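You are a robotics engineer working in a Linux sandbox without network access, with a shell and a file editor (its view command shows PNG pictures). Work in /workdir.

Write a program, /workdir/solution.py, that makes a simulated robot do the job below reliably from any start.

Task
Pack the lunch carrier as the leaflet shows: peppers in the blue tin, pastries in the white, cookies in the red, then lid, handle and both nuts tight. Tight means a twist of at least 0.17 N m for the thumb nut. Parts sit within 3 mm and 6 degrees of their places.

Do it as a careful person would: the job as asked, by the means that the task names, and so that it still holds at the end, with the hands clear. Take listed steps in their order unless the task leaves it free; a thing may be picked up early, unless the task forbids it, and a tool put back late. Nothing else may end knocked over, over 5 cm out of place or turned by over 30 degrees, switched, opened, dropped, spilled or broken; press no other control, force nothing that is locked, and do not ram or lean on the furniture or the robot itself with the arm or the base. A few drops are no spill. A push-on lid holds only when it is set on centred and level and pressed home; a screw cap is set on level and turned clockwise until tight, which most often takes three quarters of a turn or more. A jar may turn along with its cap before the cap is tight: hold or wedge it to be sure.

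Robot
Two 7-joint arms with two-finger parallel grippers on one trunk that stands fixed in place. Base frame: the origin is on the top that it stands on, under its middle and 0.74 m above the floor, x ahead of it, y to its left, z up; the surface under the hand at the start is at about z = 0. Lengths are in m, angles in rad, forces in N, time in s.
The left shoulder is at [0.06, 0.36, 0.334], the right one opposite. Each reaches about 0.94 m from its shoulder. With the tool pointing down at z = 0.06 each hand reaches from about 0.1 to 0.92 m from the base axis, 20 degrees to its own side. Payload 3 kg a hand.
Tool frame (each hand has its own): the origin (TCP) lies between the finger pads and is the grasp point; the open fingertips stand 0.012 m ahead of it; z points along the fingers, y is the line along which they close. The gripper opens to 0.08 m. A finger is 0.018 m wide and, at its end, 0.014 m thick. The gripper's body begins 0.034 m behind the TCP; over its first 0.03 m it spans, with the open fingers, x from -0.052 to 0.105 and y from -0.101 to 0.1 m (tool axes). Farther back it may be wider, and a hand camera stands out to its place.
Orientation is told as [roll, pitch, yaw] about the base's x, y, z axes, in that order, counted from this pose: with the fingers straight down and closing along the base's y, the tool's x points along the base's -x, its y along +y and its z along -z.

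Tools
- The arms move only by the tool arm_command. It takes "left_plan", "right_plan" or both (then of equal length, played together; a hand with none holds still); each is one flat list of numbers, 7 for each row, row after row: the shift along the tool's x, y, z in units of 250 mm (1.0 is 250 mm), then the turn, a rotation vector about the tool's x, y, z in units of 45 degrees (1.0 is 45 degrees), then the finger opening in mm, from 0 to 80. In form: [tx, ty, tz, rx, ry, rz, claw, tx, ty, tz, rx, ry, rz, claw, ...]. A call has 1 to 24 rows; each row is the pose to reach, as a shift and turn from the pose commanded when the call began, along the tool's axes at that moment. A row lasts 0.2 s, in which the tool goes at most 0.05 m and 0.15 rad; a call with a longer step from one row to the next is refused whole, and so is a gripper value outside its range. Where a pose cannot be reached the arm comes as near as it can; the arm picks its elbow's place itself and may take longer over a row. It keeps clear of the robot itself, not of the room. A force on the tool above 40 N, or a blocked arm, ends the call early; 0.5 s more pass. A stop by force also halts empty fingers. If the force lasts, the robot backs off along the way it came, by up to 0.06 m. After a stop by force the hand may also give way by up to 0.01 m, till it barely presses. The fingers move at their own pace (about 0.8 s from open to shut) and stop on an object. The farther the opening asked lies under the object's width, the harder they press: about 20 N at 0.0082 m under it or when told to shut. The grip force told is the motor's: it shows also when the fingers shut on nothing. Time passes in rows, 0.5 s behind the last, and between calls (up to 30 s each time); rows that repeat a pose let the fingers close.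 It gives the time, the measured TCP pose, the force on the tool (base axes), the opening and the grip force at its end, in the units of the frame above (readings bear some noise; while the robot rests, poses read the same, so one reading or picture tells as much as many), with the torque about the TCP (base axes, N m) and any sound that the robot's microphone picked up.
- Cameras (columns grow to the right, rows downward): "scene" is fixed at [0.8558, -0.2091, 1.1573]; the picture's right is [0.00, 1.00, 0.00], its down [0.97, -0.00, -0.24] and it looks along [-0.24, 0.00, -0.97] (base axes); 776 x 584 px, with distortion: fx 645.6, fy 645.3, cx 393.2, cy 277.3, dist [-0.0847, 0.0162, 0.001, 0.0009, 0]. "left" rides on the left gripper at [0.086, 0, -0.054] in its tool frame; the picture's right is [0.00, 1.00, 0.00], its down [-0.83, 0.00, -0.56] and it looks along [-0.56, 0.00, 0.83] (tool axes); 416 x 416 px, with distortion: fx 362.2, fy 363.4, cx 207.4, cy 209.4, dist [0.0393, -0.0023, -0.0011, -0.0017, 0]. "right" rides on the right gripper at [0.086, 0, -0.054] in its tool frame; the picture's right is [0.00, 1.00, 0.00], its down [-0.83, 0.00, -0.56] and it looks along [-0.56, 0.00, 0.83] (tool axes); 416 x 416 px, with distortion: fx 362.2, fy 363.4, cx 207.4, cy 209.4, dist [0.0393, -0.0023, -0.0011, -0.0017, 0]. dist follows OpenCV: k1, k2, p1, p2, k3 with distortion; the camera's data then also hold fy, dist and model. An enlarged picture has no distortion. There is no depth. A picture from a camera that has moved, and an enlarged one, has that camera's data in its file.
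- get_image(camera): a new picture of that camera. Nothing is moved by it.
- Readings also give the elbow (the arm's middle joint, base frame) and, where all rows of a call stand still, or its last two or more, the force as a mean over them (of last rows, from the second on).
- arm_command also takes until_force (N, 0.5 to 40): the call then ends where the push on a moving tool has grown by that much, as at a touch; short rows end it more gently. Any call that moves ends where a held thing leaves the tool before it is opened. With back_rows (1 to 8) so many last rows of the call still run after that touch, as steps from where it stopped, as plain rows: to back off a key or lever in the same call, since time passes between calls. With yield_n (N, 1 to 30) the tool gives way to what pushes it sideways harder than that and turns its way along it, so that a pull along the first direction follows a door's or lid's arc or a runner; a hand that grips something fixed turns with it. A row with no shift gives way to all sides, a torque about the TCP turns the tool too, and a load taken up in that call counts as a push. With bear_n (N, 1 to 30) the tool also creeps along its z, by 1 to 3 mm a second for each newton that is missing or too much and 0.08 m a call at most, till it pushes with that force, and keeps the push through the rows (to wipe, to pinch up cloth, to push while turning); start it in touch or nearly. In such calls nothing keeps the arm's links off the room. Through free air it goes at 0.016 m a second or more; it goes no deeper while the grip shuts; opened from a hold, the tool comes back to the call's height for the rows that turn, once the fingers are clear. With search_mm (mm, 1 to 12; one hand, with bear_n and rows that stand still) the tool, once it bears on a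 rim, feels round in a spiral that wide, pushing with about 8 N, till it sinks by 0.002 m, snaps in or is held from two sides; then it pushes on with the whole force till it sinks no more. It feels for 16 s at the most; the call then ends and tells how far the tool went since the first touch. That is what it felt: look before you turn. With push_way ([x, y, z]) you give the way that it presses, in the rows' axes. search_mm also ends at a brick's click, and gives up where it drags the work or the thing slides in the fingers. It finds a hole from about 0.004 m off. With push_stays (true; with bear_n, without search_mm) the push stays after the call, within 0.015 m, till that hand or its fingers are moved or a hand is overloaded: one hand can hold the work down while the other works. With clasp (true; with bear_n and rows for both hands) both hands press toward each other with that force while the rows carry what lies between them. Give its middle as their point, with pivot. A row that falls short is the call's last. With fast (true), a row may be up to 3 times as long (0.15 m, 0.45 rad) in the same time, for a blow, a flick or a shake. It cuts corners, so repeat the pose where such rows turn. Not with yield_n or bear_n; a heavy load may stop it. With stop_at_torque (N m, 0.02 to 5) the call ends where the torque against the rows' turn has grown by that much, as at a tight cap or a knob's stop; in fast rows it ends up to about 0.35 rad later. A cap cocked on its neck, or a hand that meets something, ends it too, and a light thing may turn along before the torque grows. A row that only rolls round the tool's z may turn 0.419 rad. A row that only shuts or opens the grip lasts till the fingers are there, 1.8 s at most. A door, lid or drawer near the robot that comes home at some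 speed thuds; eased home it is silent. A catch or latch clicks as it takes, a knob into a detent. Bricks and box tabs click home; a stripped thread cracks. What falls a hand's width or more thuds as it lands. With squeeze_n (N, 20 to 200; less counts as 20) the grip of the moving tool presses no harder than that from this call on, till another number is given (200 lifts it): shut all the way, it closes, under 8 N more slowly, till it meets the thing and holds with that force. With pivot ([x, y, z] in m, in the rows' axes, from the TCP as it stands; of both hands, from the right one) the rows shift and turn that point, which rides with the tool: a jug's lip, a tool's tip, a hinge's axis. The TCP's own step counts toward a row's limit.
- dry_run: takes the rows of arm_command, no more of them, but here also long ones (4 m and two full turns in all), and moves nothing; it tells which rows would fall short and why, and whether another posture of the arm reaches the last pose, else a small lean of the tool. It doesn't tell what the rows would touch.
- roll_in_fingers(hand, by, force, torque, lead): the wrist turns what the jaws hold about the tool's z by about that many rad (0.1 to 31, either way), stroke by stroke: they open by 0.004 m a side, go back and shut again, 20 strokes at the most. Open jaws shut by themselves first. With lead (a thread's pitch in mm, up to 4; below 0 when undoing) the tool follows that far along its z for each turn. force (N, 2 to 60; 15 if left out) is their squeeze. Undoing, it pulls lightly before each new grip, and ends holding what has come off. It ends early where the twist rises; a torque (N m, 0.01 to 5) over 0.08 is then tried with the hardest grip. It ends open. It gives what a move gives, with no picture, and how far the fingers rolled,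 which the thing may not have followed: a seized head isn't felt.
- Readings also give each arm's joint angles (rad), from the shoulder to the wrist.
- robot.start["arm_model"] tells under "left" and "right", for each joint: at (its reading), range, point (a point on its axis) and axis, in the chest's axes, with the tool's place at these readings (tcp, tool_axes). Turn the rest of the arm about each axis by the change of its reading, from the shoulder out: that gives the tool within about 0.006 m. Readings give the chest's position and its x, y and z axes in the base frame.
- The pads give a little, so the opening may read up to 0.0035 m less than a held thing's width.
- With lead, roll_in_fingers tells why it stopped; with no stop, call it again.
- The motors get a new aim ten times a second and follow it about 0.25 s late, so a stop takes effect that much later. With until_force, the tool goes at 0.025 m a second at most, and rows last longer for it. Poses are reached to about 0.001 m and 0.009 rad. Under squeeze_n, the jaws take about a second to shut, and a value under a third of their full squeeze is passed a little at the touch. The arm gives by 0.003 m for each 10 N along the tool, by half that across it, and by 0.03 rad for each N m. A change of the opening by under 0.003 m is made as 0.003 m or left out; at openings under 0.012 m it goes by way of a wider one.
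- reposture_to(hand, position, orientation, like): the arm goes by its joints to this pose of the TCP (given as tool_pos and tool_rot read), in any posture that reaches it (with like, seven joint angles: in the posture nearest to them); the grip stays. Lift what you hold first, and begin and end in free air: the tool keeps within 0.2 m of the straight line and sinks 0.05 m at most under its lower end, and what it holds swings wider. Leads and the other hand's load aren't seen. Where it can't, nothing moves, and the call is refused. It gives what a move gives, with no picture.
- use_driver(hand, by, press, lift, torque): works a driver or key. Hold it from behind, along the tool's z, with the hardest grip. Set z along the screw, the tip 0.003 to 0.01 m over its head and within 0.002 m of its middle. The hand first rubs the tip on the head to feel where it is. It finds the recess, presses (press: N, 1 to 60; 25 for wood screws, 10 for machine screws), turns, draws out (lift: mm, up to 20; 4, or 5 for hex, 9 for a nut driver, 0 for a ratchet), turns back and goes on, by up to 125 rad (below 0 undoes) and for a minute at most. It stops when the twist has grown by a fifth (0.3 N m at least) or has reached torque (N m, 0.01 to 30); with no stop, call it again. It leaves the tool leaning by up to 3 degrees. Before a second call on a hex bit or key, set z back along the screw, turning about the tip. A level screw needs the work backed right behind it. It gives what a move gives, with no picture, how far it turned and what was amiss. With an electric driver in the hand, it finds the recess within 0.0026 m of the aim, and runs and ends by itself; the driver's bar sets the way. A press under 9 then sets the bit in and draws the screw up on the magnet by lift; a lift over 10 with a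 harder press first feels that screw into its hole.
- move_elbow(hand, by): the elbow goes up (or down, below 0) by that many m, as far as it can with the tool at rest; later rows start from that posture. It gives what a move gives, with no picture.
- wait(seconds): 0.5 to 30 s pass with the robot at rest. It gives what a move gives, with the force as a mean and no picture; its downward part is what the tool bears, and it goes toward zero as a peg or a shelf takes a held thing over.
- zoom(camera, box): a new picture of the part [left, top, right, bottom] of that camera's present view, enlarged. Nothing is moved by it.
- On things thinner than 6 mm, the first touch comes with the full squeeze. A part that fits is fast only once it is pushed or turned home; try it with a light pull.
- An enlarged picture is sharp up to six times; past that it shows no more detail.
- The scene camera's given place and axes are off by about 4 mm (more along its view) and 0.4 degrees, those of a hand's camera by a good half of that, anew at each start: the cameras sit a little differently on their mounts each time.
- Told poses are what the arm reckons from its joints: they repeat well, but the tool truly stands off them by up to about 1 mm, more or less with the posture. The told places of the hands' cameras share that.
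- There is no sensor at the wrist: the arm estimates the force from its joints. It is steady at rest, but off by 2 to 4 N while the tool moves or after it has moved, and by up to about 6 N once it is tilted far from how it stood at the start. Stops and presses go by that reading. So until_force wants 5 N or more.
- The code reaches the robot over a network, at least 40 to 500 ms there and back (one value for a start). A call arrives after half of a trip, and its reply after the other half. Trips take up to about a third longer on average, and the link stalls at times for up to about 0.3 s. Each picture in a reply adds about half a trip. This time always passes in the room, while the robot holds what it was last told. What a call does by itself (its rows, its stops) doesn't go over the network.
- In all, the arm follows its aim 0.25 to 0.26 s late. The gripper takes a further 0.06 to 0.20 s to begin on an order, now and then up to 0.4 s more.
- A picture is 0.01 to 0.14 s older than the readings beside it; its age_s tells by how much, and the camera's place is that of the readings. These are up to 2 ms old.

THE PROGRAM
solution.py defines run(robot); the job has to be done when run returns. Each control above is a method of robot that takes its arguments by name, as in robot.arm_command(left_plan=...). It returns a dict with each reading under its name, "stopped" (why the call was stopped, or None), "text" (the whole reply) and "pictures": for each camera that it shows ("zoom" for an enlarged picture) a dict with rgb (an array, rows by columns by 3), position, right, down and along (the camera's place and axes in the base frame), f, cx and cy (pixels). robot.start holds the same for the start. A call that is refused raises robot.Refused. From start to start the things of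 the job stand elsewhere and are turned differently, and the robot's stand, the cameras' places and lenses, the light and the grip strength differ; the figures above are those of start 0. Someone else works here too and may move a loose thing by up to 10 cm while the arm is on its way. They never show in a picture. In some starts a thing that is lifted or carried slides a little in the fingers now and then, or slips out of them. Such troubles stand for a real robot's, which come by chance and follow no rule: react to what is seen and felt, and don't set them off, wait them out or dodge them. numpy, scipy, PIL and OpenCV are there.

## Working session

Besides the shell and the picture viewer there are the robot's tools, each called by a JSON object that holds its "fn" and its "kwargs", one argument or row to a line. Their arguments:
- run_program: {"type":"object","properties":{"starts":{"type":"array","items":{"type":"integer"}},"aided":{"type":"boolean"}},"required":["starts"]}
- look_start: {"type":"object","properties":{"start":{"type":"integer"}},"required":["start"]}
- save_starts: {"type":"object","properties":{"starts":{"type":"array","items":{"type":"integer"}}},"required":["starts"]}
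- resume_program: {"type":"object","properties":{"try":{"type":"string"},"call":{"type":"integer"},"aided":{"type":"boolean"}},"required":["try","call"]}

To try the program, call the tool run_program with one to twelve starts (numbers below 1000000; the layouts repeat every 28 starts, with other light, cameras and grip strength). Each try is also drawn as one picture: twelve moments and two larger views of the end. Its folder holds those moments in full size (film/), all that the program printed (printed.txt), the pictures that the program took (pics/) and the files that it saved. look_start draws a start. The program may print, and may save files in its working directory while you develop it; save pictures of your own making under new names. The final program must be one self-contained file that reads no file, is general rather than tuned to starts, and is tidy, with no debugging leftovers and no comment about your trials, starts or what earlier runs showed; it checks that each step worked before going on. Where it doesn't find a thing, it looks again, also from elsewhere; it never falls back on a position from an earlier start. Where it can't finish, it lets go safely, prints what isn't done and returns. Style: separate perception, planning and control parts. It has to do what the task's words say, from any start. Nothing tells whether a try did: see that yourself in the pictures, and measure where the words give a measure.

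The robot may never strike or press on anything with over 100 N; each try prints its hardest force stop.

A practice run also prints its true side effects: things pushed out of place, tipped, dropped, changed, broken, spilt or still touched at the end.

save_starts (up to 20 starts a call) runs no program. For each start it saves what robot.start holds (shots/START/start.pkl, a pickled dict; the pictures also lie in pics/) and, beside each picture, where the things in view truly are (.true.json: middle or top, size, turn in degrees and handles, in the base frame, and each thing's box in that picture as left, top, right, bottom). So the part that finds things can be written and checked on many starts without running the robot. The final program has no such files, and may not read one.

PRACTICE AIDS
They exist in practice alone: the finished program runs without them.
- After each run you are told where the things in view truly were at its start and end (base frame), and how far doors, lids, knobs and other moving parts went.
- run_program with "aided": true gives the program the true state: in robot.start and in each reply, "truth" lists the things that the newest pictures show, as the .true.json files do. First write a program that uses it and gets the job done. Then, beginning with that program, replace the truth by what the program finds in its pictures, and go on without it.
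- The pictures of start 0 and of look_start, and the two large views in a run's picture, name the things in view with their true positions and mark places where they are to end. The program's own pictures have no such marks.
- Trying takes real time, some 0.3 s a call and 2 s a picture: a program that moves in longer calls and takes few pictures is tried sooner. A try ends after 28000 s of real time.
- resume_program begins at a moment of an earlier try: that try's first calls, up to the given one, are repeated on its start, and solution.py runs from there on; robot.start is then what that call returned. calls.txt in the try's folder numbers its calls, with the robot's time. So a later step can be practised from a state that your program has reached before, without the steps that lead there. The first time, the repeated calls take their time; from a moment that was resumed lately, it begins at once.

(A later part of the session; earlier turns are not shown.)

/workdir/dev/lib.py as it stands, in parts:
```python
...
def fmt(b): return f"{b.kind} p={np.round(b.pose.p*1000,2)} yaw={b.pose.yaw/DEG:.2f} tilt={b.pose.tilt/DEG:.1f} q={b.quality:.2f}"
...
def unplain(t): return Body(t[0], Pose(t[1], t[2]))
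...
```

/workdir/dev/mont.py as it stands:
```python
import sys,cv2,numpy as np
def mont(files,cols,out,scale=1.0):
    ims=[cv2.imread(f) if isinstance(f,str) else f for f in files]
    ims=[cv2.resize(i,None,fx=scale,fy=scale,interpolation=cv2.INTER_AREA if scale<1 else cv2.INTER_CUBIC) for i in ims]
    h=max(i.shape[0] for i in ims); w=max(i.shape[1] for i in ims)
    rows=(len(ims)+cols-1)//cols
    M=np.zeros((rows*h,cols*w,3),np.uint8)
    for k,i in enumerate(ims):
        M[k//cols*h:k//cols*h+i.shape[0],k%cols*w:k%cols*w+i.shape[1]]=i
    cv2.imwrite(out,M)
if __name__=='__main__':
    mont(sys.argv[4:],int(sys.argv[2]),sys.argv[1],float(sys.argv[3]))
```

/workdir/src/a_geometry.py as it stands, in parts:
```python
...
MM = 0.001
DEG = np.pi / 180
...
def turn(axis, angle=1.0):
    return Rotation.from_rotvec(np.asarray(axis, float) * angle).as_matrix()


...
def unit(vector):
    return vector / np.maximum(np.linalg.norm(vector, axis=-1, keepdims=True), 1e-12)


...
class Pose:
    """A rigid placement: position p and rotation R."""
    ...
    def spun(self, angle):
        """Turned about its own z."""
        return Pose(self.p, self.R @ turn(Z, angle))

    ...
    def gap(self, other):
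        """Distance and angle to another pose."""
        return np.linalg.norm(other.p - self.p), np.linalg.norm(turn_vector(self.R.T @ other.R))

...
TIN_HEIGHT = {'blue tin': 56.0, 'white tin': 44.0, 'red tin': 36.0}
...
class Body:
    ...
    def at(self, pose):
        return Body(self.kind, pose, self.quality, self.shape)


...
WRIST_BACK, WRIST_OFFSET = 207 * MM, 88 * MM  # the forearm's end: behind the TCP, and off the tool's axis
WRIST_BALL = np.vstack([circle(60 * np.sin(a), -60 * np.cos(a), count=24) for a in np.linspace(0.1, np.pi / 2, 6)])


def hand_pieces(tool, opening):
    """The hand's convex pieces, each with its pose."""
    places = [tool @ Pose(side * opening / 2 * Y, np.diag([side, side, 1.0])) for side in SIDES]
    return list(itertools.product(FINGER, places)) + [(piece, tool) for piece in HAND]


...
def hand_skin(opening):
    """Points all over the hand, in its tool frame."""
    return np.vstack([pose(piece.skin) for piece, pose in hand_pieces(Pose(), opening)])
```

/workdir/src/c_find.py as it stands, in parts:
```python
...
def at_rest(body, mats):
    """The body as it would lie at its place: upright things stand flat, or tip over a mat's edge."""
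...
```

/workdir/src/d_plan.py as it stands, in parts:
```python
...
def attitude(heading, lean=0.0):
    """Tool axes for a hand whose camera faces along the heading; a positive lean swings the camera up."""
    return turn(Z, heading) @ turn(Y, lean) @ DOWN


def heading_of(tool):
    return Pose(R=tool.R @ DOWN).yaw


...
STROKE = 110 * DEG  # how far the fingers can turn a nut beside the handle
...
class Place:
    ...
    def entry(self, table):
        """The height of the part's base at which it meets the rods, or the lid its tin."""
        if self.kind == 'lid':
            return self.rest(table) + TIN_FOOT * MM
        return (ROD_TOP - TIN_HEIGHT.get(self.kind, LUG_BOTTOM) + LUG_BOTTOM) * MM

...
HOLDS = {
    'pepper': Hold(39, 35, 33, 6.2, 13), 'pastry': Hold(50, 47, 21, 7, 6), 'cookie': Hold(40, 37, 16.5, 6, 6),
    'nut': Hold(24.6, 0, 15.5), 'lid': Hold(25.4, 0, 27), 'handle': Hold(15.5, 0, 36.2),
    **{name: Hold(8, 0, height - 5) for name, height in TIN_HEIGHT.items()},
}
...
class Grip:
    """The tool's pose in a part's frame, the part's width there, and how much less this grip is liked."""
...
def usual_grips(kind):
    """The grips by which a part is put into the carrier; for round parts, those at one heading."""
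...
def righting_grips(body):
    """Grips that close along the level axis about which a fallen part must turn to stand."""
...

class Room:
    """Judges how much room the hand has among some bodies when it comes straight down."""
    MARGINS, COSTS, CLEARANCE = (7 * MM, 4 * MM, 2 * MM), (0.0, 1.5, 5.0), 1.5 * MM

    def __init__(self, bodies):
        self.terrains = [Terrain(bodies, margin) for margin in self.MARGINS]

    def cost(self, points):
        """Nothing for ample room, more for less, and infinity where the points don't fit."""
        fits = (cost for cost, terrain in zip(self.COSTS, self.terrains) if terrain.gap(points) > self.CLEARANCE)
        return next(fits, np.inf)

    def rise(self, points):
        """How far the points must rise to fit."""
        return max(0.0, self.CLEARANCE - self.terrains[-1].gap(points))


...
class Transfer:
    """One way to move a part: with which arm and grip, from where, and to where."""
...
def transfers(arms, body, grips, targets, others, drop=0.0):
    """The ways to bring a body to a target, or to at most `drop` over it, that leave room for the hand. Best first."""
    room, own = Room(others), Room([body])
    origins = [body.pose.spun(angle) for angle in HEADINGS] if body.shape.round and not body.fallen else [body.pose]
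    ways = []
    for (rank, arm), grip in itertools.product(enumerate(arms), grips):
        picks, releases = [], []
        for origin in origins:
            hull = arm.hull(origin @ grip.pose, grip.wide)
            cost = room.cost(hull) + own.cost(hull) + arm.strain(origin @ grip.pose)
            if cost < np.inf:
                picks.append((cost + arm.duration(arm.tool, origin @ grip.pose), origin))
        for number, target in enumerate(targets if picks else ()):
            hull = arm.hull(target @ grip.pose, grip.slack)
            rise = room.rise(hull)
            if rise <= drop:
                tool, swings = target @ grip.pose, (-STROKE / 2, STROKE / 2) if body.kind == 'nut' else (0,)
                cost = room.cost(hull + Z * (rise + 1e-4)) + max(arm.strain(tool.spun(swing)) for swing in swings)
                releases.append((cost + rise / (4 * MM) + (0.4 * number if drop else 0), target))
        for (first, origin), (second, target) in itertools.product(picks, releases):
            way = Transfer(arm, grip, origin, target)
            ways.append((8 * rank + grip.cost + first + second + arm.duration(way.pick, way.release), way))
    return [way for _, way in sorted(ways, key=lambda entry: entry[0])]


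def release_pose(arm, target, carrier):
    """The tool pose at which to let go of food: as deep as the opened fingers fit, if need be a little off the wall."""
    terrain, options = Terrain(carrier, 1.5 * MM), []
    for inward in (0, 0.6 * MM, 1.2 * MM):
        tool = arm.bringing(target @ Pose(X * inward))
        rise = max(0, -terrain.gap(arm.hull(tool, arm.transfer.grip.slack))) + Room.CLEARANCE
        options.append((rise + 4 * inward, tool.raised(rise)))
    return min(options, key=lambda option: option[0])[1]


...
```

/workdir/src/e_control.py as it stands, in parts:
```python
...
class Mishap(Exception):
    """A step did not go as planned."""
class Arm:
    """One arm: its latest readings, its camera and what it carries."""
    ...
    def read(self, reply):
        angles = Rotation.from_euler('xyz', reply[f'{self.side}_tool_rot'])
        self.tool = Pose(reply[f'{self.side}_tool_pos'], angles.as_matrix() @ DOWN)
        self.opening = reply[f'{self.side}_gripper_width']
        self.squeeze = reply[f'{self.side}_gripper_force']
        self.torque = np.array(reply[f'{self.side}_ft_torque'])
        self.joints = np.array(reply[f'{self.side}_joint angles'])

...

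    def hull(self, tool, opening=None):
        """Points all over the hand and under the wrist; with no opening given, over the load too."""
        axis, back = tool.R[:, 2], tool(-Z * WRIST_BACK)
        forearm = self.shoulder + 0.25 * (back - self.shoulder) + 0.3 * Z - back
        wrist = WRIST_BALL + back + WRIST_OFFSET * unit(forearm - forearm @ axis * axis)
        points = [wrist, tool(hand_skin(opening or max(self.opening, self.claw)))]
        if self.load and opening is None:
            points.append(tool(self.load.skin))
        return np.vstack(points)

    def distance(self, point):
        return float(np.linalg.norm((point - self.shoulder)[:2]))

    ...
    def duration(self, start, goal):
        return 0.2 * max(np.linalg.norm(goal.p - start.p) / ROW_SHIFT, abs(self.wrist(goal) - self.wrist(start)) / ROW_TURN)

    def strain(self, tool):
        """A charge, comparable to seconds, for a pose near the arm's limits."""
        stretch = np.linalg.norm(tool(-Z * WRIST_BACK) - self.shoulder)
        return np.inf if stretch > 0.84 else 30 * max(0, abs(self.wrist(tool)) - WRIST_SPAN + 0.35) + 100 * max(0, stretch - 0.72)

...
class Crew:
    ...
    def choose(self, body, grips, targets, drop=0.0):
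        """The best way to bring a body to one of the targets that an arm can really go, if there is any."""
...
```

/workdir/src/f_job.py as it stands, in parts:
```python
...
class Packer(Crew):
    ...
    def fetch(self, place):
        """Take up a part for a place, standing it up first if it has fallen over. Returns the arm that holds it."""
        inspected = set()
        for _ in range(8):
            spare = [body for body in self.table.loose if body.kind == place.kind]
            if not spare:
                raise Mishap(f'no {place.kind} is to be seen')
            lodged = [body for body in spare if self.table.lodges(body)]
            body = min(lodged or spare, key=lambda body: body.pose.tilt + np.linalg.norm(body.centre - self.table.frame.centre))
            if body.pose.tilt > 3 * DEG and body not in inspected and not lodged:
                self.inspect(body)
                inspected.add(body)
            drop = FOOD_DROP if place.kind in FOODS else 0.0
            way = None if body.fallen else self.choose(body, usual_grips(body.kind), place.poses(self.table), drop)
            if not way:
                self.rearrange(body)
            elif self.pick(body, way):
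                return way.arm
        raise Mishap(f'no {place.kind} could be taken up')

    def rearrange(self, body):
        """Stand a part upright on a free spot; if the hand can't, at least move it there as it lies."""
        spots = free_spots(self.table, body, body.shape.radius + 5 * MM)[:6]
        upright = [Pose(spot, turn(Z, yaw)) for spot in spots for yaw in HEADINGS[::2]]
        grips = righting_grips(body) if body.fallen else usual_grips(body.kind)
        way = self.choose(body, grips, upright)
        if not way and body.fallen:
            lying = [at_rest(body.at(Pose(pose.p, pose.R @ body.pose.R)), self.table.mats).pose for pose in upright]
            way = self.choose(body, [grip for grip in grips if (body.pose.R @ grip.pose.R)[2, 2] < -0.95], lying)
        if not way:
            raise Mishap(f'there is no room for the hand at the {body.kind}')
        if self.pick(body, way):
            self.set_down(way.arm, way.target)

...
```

View /workdir/v/a.png

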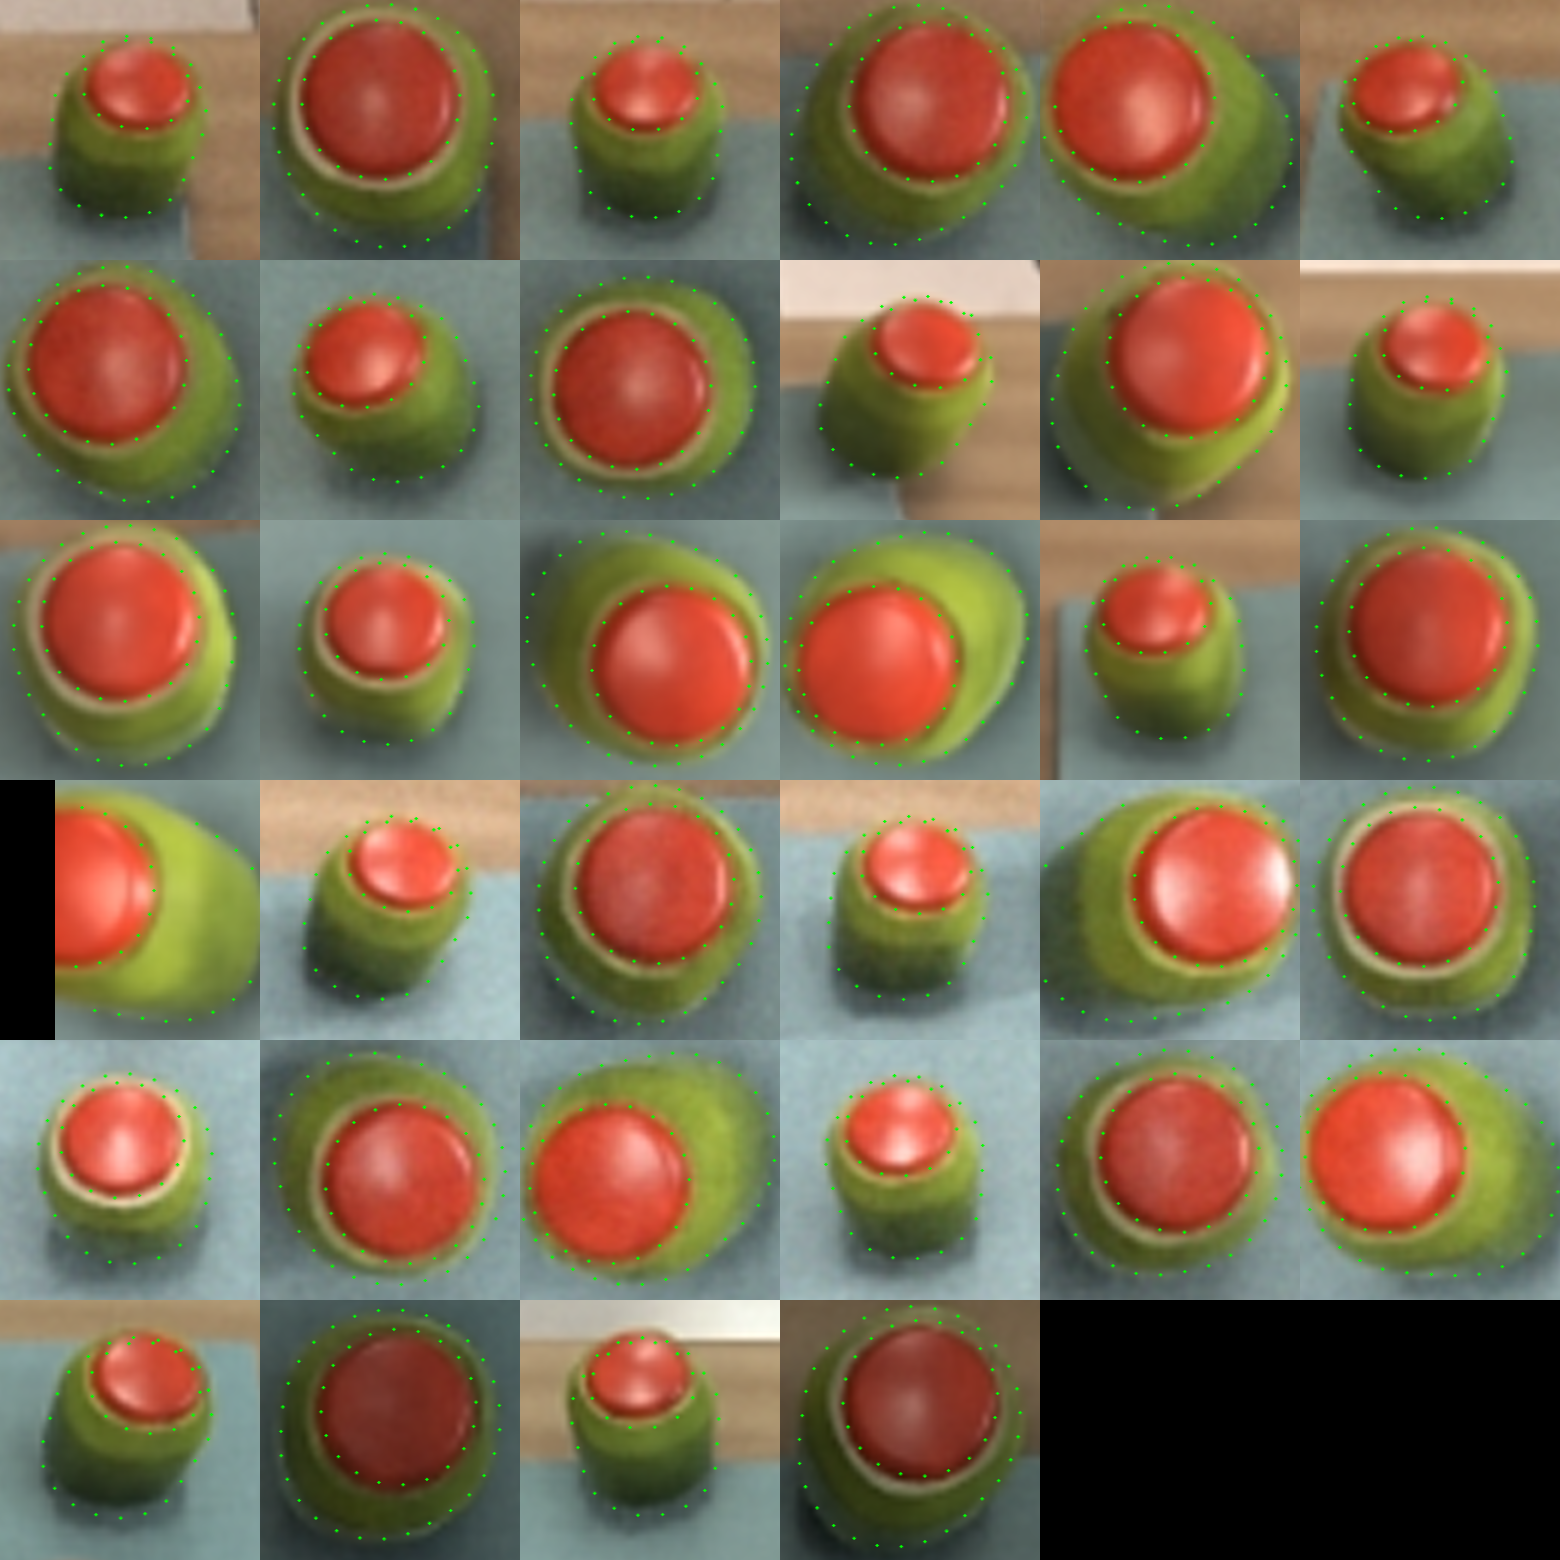

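```bash
cd /workdir && python3 - <<'EOF'
p='/workdir/src/d_plan.py'; s=open(p).read()
s=s.replace('''class Room:''','''def cramped_grips(body):
    """Slanted, shallow and narrow variants of the plain grips, good enough to move a part out of a tight corner."""
    if body.fallen:
        plain = [grip for grip in righting_grips(body) if not grip.cost]
        plain = sorted(plain, key=lambda grip: (body.pose.R @ grip.pose.R)[2, 2])[:2]
    elif body.kind in TIN_HEIGHT:
        plain = [Grip(Pose(R=turn(Z, angle * DEG)) @ grip.pose, grip.width, abs(angle) / 30)
                 for grip in usual_grips(body.kind) for angle in (0, -45, 45)]
    else:
        hold = HOLDS[body.kind]
        plain = [Grip(Pose(Z * hold.height * MM, attitude(heading)), hold.width * MM)
                 for heading in (0, np.pi)[:1 if body.shape.round else 2]]
    variants = itertools.product(plain, (0, -16, 16, -32, 32), (0, -4, 4), (0, 3, 5.6), (13, 5))
    return [Grip(grip.pose @ Pose(np.array([aside, 0, -back]) * MM, turn(Y, lean * DEG)), grip.width,
                 grip.cost + abs(lean) / 16 + abs(aside) / 4 + back + (13 - play) / 4, play * MM)
            for grip, lean, aside, back, play in variants]


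class Room:''')
s=s.replace("(0.0, 1.5, 5.0), 1.5 * MM","(0.0, 1.5, 5.0), 1.2 * MM")
a=s.index("    ways = []\n    for (rank, arm), grip"); b=s.index("def release_pose(")
s=s[:a]+'''    swings = (-STROKE / 2, STROKE / 2) if body.kind == 'nut' else (0,)

    def picks(arm, grip):
        for origin in origins:
            tool = origin @ grip.pose
            hull = arm.hull(tool, grip.wide)
            cost = room.cost(hull) + own.cost(hull) + arm.strain(tool)
            if cost < np.inf:
                yield 8 * arms.index(arm) + grip.cost + cost + arm.duration(arm.tool, tool), origin

    def releases(arm, grip):
        for number, target in enumerate(targets):
            tool = target @ grip.pose
            hull = arm.hull(tool, grip.slack)
            rise = room.rise(hull)
            if rise <= drop:
                cost = room.cost(hull + Z * (rise + 1e-4)) + max(arm.strain(tool.spun(swing)) for swing in swings)
                yield cost + rise / (4 * MM) + (0.4 * number if drop else 0), target

    starts = [(arm, grip, list(picks(arm, grip))) for arm in arms for grip in grips]
    starts = sorted((start for start in starts if start[2]), key=lambda start: min(cost for cost, _ in start[2]))
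    whole = ((arm, grip, firsts, list(releases(arm, grip))) for arm, grip, firsts in starts)
    ways = []
    for arm, grip, firsts, seconds in itertools.islice((entry for entry in whole if entry[3]), 24):
        for (first, origin), (second, target) in itertools.product(firsts, seconds):
            way = Transfer(arm, grip, origin, target)
            ways.append((first + second + arm.duration(way.pick, way.release), way))
    return [way for cost, way in sorted(ways, key=lambda entry: entry[0]) if cost < np.inf]


'''+s[b:]
open(p,'w').write(s)
p='/workdir/src/f_job.py'; s=open(p).read()
a=s.index("        grips = righting_grips(body) if body.fallen"); b=s.index("        if not way:\n            raise Mishap(f'there is no room")
s=s[:a]+'''        way = self.choose(body, righting_grips(body) if body.fallen else cramped_grips(body), upright)
        if not way and body.fallen:
            lying = [at_rest(body.at(Pose(pose.p, pose.R @ body.pose.R)), self.table.mats).pose for pose in upright]
            way = self.choose(body, cramped_grips(body), lying)
'''+s[b:]
open(p,'w').write(s)
EOF
rm v/det*.pkl; (for s in 10 22 0 25 1 8; do python3 dev/mock.py $s; grep -E "choose ->|MISHAP|Error" /tmp/mock/log.txt | cut -c15-150 > v/mock$s.txt ; done 2>&1); tail -7 v/mock10.txt; tail -9 v/mock22.txt; head -9 v/mock0.txt
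```

```text
True True
WRIST right -210.38788927274646
WRIST right -216.58058749191997
WRIST right -220.31299786464365
WRIST right -220.31300665623846
WRIST right -220.31300665623846
WRIST right -220.31300665623846
WRIST right -220.31300665623846
WRIST right -220.31300665623846
WRIST right -220.31300665623846
WRIST right -217.5615031677675
WRIST right -214.36049547609136
WRIST right -211.28349709204605
The carrier is packed.
[366 452] end
cpu 27.779616787000002
True True
While packing a handle: there is no room for the hand at the handle.
While packing a handle: there is no room for the hand at the handle.
While packing a handle: there is no room for the hand at the handle.
While packing a handle: there is no room for the hand at the handle.
Not packed: handle, nut, nut
[290 351] end
cpu 19.761645896999998
True True
The carrier is packed.
[379 471] end
cpu 18.886309468
True True
The carrier is packed.
[350 419] end
cpu 13.059681382000004
True True
The carrier is packed.
[375 461] end
cpu 25.354613417999996
True True
The carrier is packed.
[378 466] end
cpu 27.808081329
choose -> left pick [500.1  380.94  16.5 ] h90 lean 6 release [485.8  -63.45 114.  ] h45 lean 6 gripcost 2 cpu 0.8
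choose -> right pick [ 410.17 -463.92   35.  ] h30 lean 0 release [467.54 -81.7  152.  ] h90 lean 0 gripcost 0.0 cpu 0.5
choose -> left pick [380.99 134.41  44.2 ] h-72 lean 12 release [467.54 -81.7  187.2 ] h-90 lean 12 gripcost 1.5 cpu 0.4
choose -> none cpu 0.3
choose -> right pick [410.26 380.55  18.5 ] h-75 lean 32 release [ 391.45 -542.41   26.5 ] h180 lean 32 gripcost 6.0 cpu 15.2
choose -> right pick [ 387.45 -542.41   23.5 ] h90 lean 0 release [ 467.53 -151.7   170.3 ] h90 lean 0 gripcost 0.0 cpu 0.3
choose -> left pick [639.54 387.56  15.5 ] h-90 lean 0 release [467.55 -11.7  170.3 ] h-90 lean 0 gripcost 0.0 cpu 0.3
choose -> none cpu 1.0
choose -> none cpu 1.1
MISHAP in rearrange there is no room for the hand at the handle
choose -> none cpu 1.0
choose -> none cpu 1.3
MISHAP in rearrange there is no room for the hand at the handle
choose -> none cpu 1.1
choose -> none cpu 1.3
MISHAP in rearrange there is no room for the hand at the handle
choose -> right pick [ 605.16 -471.51   58.99] h5 lean 0 release [ 482.07 -238.41   55.5 ] h16 lean 0 gripcost 0.0 cpu 0.2
choose -> left pick [559.01 -65.57  41.  ] h-120 lean 13 release [ 479.67 -162.34   40.5 ] h-119 lean 13 gripcost 0 cpu 0.7
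choose -> left pick [554.37 189.05  41.  ] h0 lean 13 release [ 454.49 -206.97   40.5 ] h-119 lean 13 gripcost 2 cpu 0.6
choose -> right pick [ 637.55 -103.61   22.86] h84 lean 13 release [ 599.32 -318.04   35.09] h60 lean 68 gripcost 0.75 cpu 3.7
choose -> right pick [ 597.83 -326.84   41.  ] h90 lean 13 release [ 444.77 -172.07   40.5 ] h151 lean 13 gripcost 2 cpu 0.7
choose -> left pick [543.09 302.37  22.61] h-91 lean 32 release [ 594.83 -320.66   35.09] h-180 lean 52 gripcost 0.75 cpu 4.3
choose -> right pick [ 593.44 -316.26   41.  ] h135 lean 13 release [ 489.4  -197.24   40.5 ] h151 lean 13 gripcost 0 cpu 0.6
choose -> right pick [ 561.65 -603.68   47.  ] h70 lean 0 release [ 482.07 -238.41   94.5 ] h-164 lean 0 gripcost 0.0 cpu 0.2
choose -> left pick [562.87  48.58  29.  ] h-105 lean 6 release [ 486.83 -179.15   79.5 ] h-164 lean 6 gripcost 0 cpu 0.5
```

```bash
cd /workdir && python3 - <<'EOF'
p='/workdir/src/e_control.py'; s=open(p).read()
a=s.index("    def hull("); b=s.index("    def distance(self, point)")
s=s[:a]+'''    def hull(self, tool, opening=None):
        """Points all over the hand and under the arm's links; with no opening given, over the load too."""
        axis, back = tool.R[:, 2], tool(-Z * WRIST_BACK)
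        forearm = elbow_between(self.shoulder, back) - back
        wrist = back + WRIST_OFFSET * unit(forearm - forearm @ axis * axis)
        links = np.linspace(wrist, elbow_between(self.shoulder, wrist), 6)
        points = [(links[:, None] + LINK_BALL).reshape(-1, 3), tool(hand_skin(opening or max(self.opening, self.claw)))]
        if self.load and opening is None:
            points.append(tool(self.load.skin))
        return np.vstack(points)

'''+s[b:]
open(p,'w').write(s)
p='/workdir/src/a_geometry.py'; s=open(p).read()
s=s.replace("WRIST_BALL =","UPPER_ARM, FOREARM = 0.327, 0.393\nLINK_BALL =")
s=s.replace('''def hand_pieces(''','''def elbow_between(shoulder, wrist):
    """Where the elbow is when it points up."""
    span = min(np.linalg.norm(wrist - shoulder), UPPER_ARM + FOREARM)
    along, way = (span ** 2 + UPPER_ARM ** 2 - FOREARM ** 2) / (2 * span), unit(wrist - shoulder)
    return shoulder + along * way + np.sqrt(max(UPPER_ARM ** 2 - along ** 2, 0)) * unit(Z - way[2] * way)


def hand_pieces(''')
open(p,'w').write(s)
p='/workdir/src/d_plan.py'; s=open(p).read()
s=s.replace("(0, 3, 5.6)","(0, 3, 5.8)")
open(p,'w').write(s)
EOF
cat > dev/t13.py <<'EOF'
exec(open('/workdir/dev/lib.py').read())
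np.set_printoptions(precision=1, suppress=True)
class R: start=pickle.load(open('/workdir/shots/22/start.pkl','rb'))
arm=Arm(R,'left')
print(arm.shoulder, R.start['left_elbow'], elbow_between(arm.shoulder, arm.tool(-Z*WRIST_BACK)-0.06*X)*1000)
DET=pickle.load(open('v/det22.pkl','rb'))
h=[unplain(t) for t in DET['loose'] if t[0]=='handle'][0]; print(fmt(h))
fx=[unplain(t) for t in DET['fixtures']]
rooms={b.kind:Room([b]) for b in fx+[h]}
for g in cramped_grips(h)[::6]:
    t=h.pose@g.pose; H=arm.hull(t,g.wide)
    print(t.p/MM, (t.R[:,2]*100).round(), round(heading_of(t)/DEG), {k:round(r.terrains[-1].gap(H)/MM,1) for k,r in rooms.items() if k!='tin mat'})
EOF
python3 dev/t13.py
```

```text
[0.1 0.4 0.3] [0.0881, 0.3542, 0.659] [115.9 351.1 656.1]
handle p=[366.8 108.3   9.8] yaw=-84.62 tilt=91.6 q=0.00
[342.9 106.    9.2] [  -1.    0. -100.] 5 {'food mat': -3.0, 'leaflet': -162.1, 'handle': -3.0}
[346.8 106.4   9.1] [  -1.    0. -100.] 5 {'food mat': -3.0, 'leaflet': -152.9, 'handle': -3.0}
[338.9 105.7   9.2] [  -1.    0. -100.] 5 {'food mat': -2.9, 'leaflet': -173.2, 'handle': -2.9}
[342.9 106.    9.2] [ 27.   3. -96.] 5 {'food mat': -4.9, 'leaflet': -234.7, 'handle': -4.9}
[346.8 106.4   9.1] [ 27.   3. -96.] 5 {'food mat': -4.9, 'leaflet': -225.5, 'handle': -4.9}
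[338.9 105.7   9.2] [ 27.   3. -96.] 5 {'food mat': -4.8, 'leaflet': -245.8, 'handle': -4.8}
[342.9 106.    9.2] [-28.  -3. -96.] 5 {'food mat': -4.9, 'leaflet': -77.0, 'handle': -4.9}
[346.8 106.4   9.1] [-28.  -3. -96.] 5 {'food mat': -5.0, 'leaflet': -65.9, 'handle': -5.0}
[338.9 105.7   9.2] [-28.  -3. -96.] 5 {'food mat': -4.9, 'leaflet': -86.2, 'handle': -4.9}
[342.9 106.    9.2] [ 52.   5. -85.] 5 {'food mat': -5.8, 'leaflet': -284.1, 'handle': -5.8}
[346.8 106.4   9.1] [ 52.   5. -85.] 5 {'food mat': -5.9, 'leaflet': -274.8, 'handle': -16.1}
[338.9 105.7   9.2] [ 52.   5. -85.] 5 {'food mat': -5.8, 'leaflet': -295.2, 'handle': -5.8}
[342.9 106.    9.2] [-53.  -5. -84.] 5 {'food mat': -5.8, 'leaflet': -5.8, 'handle': -5.8}
[346.8 106.4   9.1] [-53.  -5. -84.] 5 {'food mat': -5.9, 'leaflet': -5.9, 'handle': -8.2}
[338.9 105.7   9.2] [-53.  -5. -84.] 5 {'food mat': -5.8, 'leaflet': -5.8, 'handle': -5.8}
[342.9 106.    9.2] [  -1.    0. -100.] -175 {'food mat': -3.0, 'leaflet': -67.8, 'handle': -3.0}
[338.9 105.7   9.2] [  -1.    0. -100.] -175 {'food mat': -2.9, 'leaflet': -77.1, 'handle': -2.9}
[346.8 106.4   9.1] [  -1.    0. -100.] -175 {'food mat': -3.0, 'leaflet': -58.5, 'handle': -3.0}
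[342.9 106.    9.2] [-28.  -3. -96.] -175 {'food mat': -4.9, 'leaflet': -4.9, 'handle': -4.9}
[338.9 105.7   9.2] [-28.  -3. -96.] -175 {'food mat': -4.9, 'leaflet': -4.9, 'handle': -4.9}
[346.8 106.4   9.1] [-28.  -3. -96.] -175 {'food mat': -5.0, 'leaflet': -5.0, 'handle': -5.0}
[342.9 106.    9.2] [ 27.   3. -96.] -175 {'food mat': -4.9, 'leaflet': -74.7, 'handle': -4.9}
[338.9 105.7   9.2] [ 27.   3. -96.] -175 {'food mat': -4.8, 'leaflet': -85.6, 'handle': -4.8}
[346.8 106.4   9.1] [ 27.   3. -96.] -175 {'food mat': -4.9, 'leaflet': -65.3, 'handle': -4.9}
[342.9 106.    9.2] [-53.  -5. -84.] -175 {'food mat': -11.8, 'leaflet': -5.8, 'handle': -5.8}
[338.9 105.7   9.2] [-53.  -5. -84.] -175 {'food mat': -11.8, 'leaflet': -5.8, 'handle': -5.8}
[346.8 106.4   9.1] [-53.  -5. -84.] -175 {'food mat': -11.9, 'leaflet': -5.9, 'handle': -8.2}
[342.9 106.    9.2] [ 52.   5. -85.] -175 {'food mat': -5.8, 'leaflet': -168.8, 'handle': -5.8}
[338.9 105.7   9.2] [ 52.   5. -85.] -175 {'food mat': -5.8, 'leaflet': -173.4, 'handle': -5.8}
[346.8 106.4   9.1] [ 52.   5. -85.] -175 {'food mat': -5.9, 'leaflet': -162.0, 'handle': -16.1}
```

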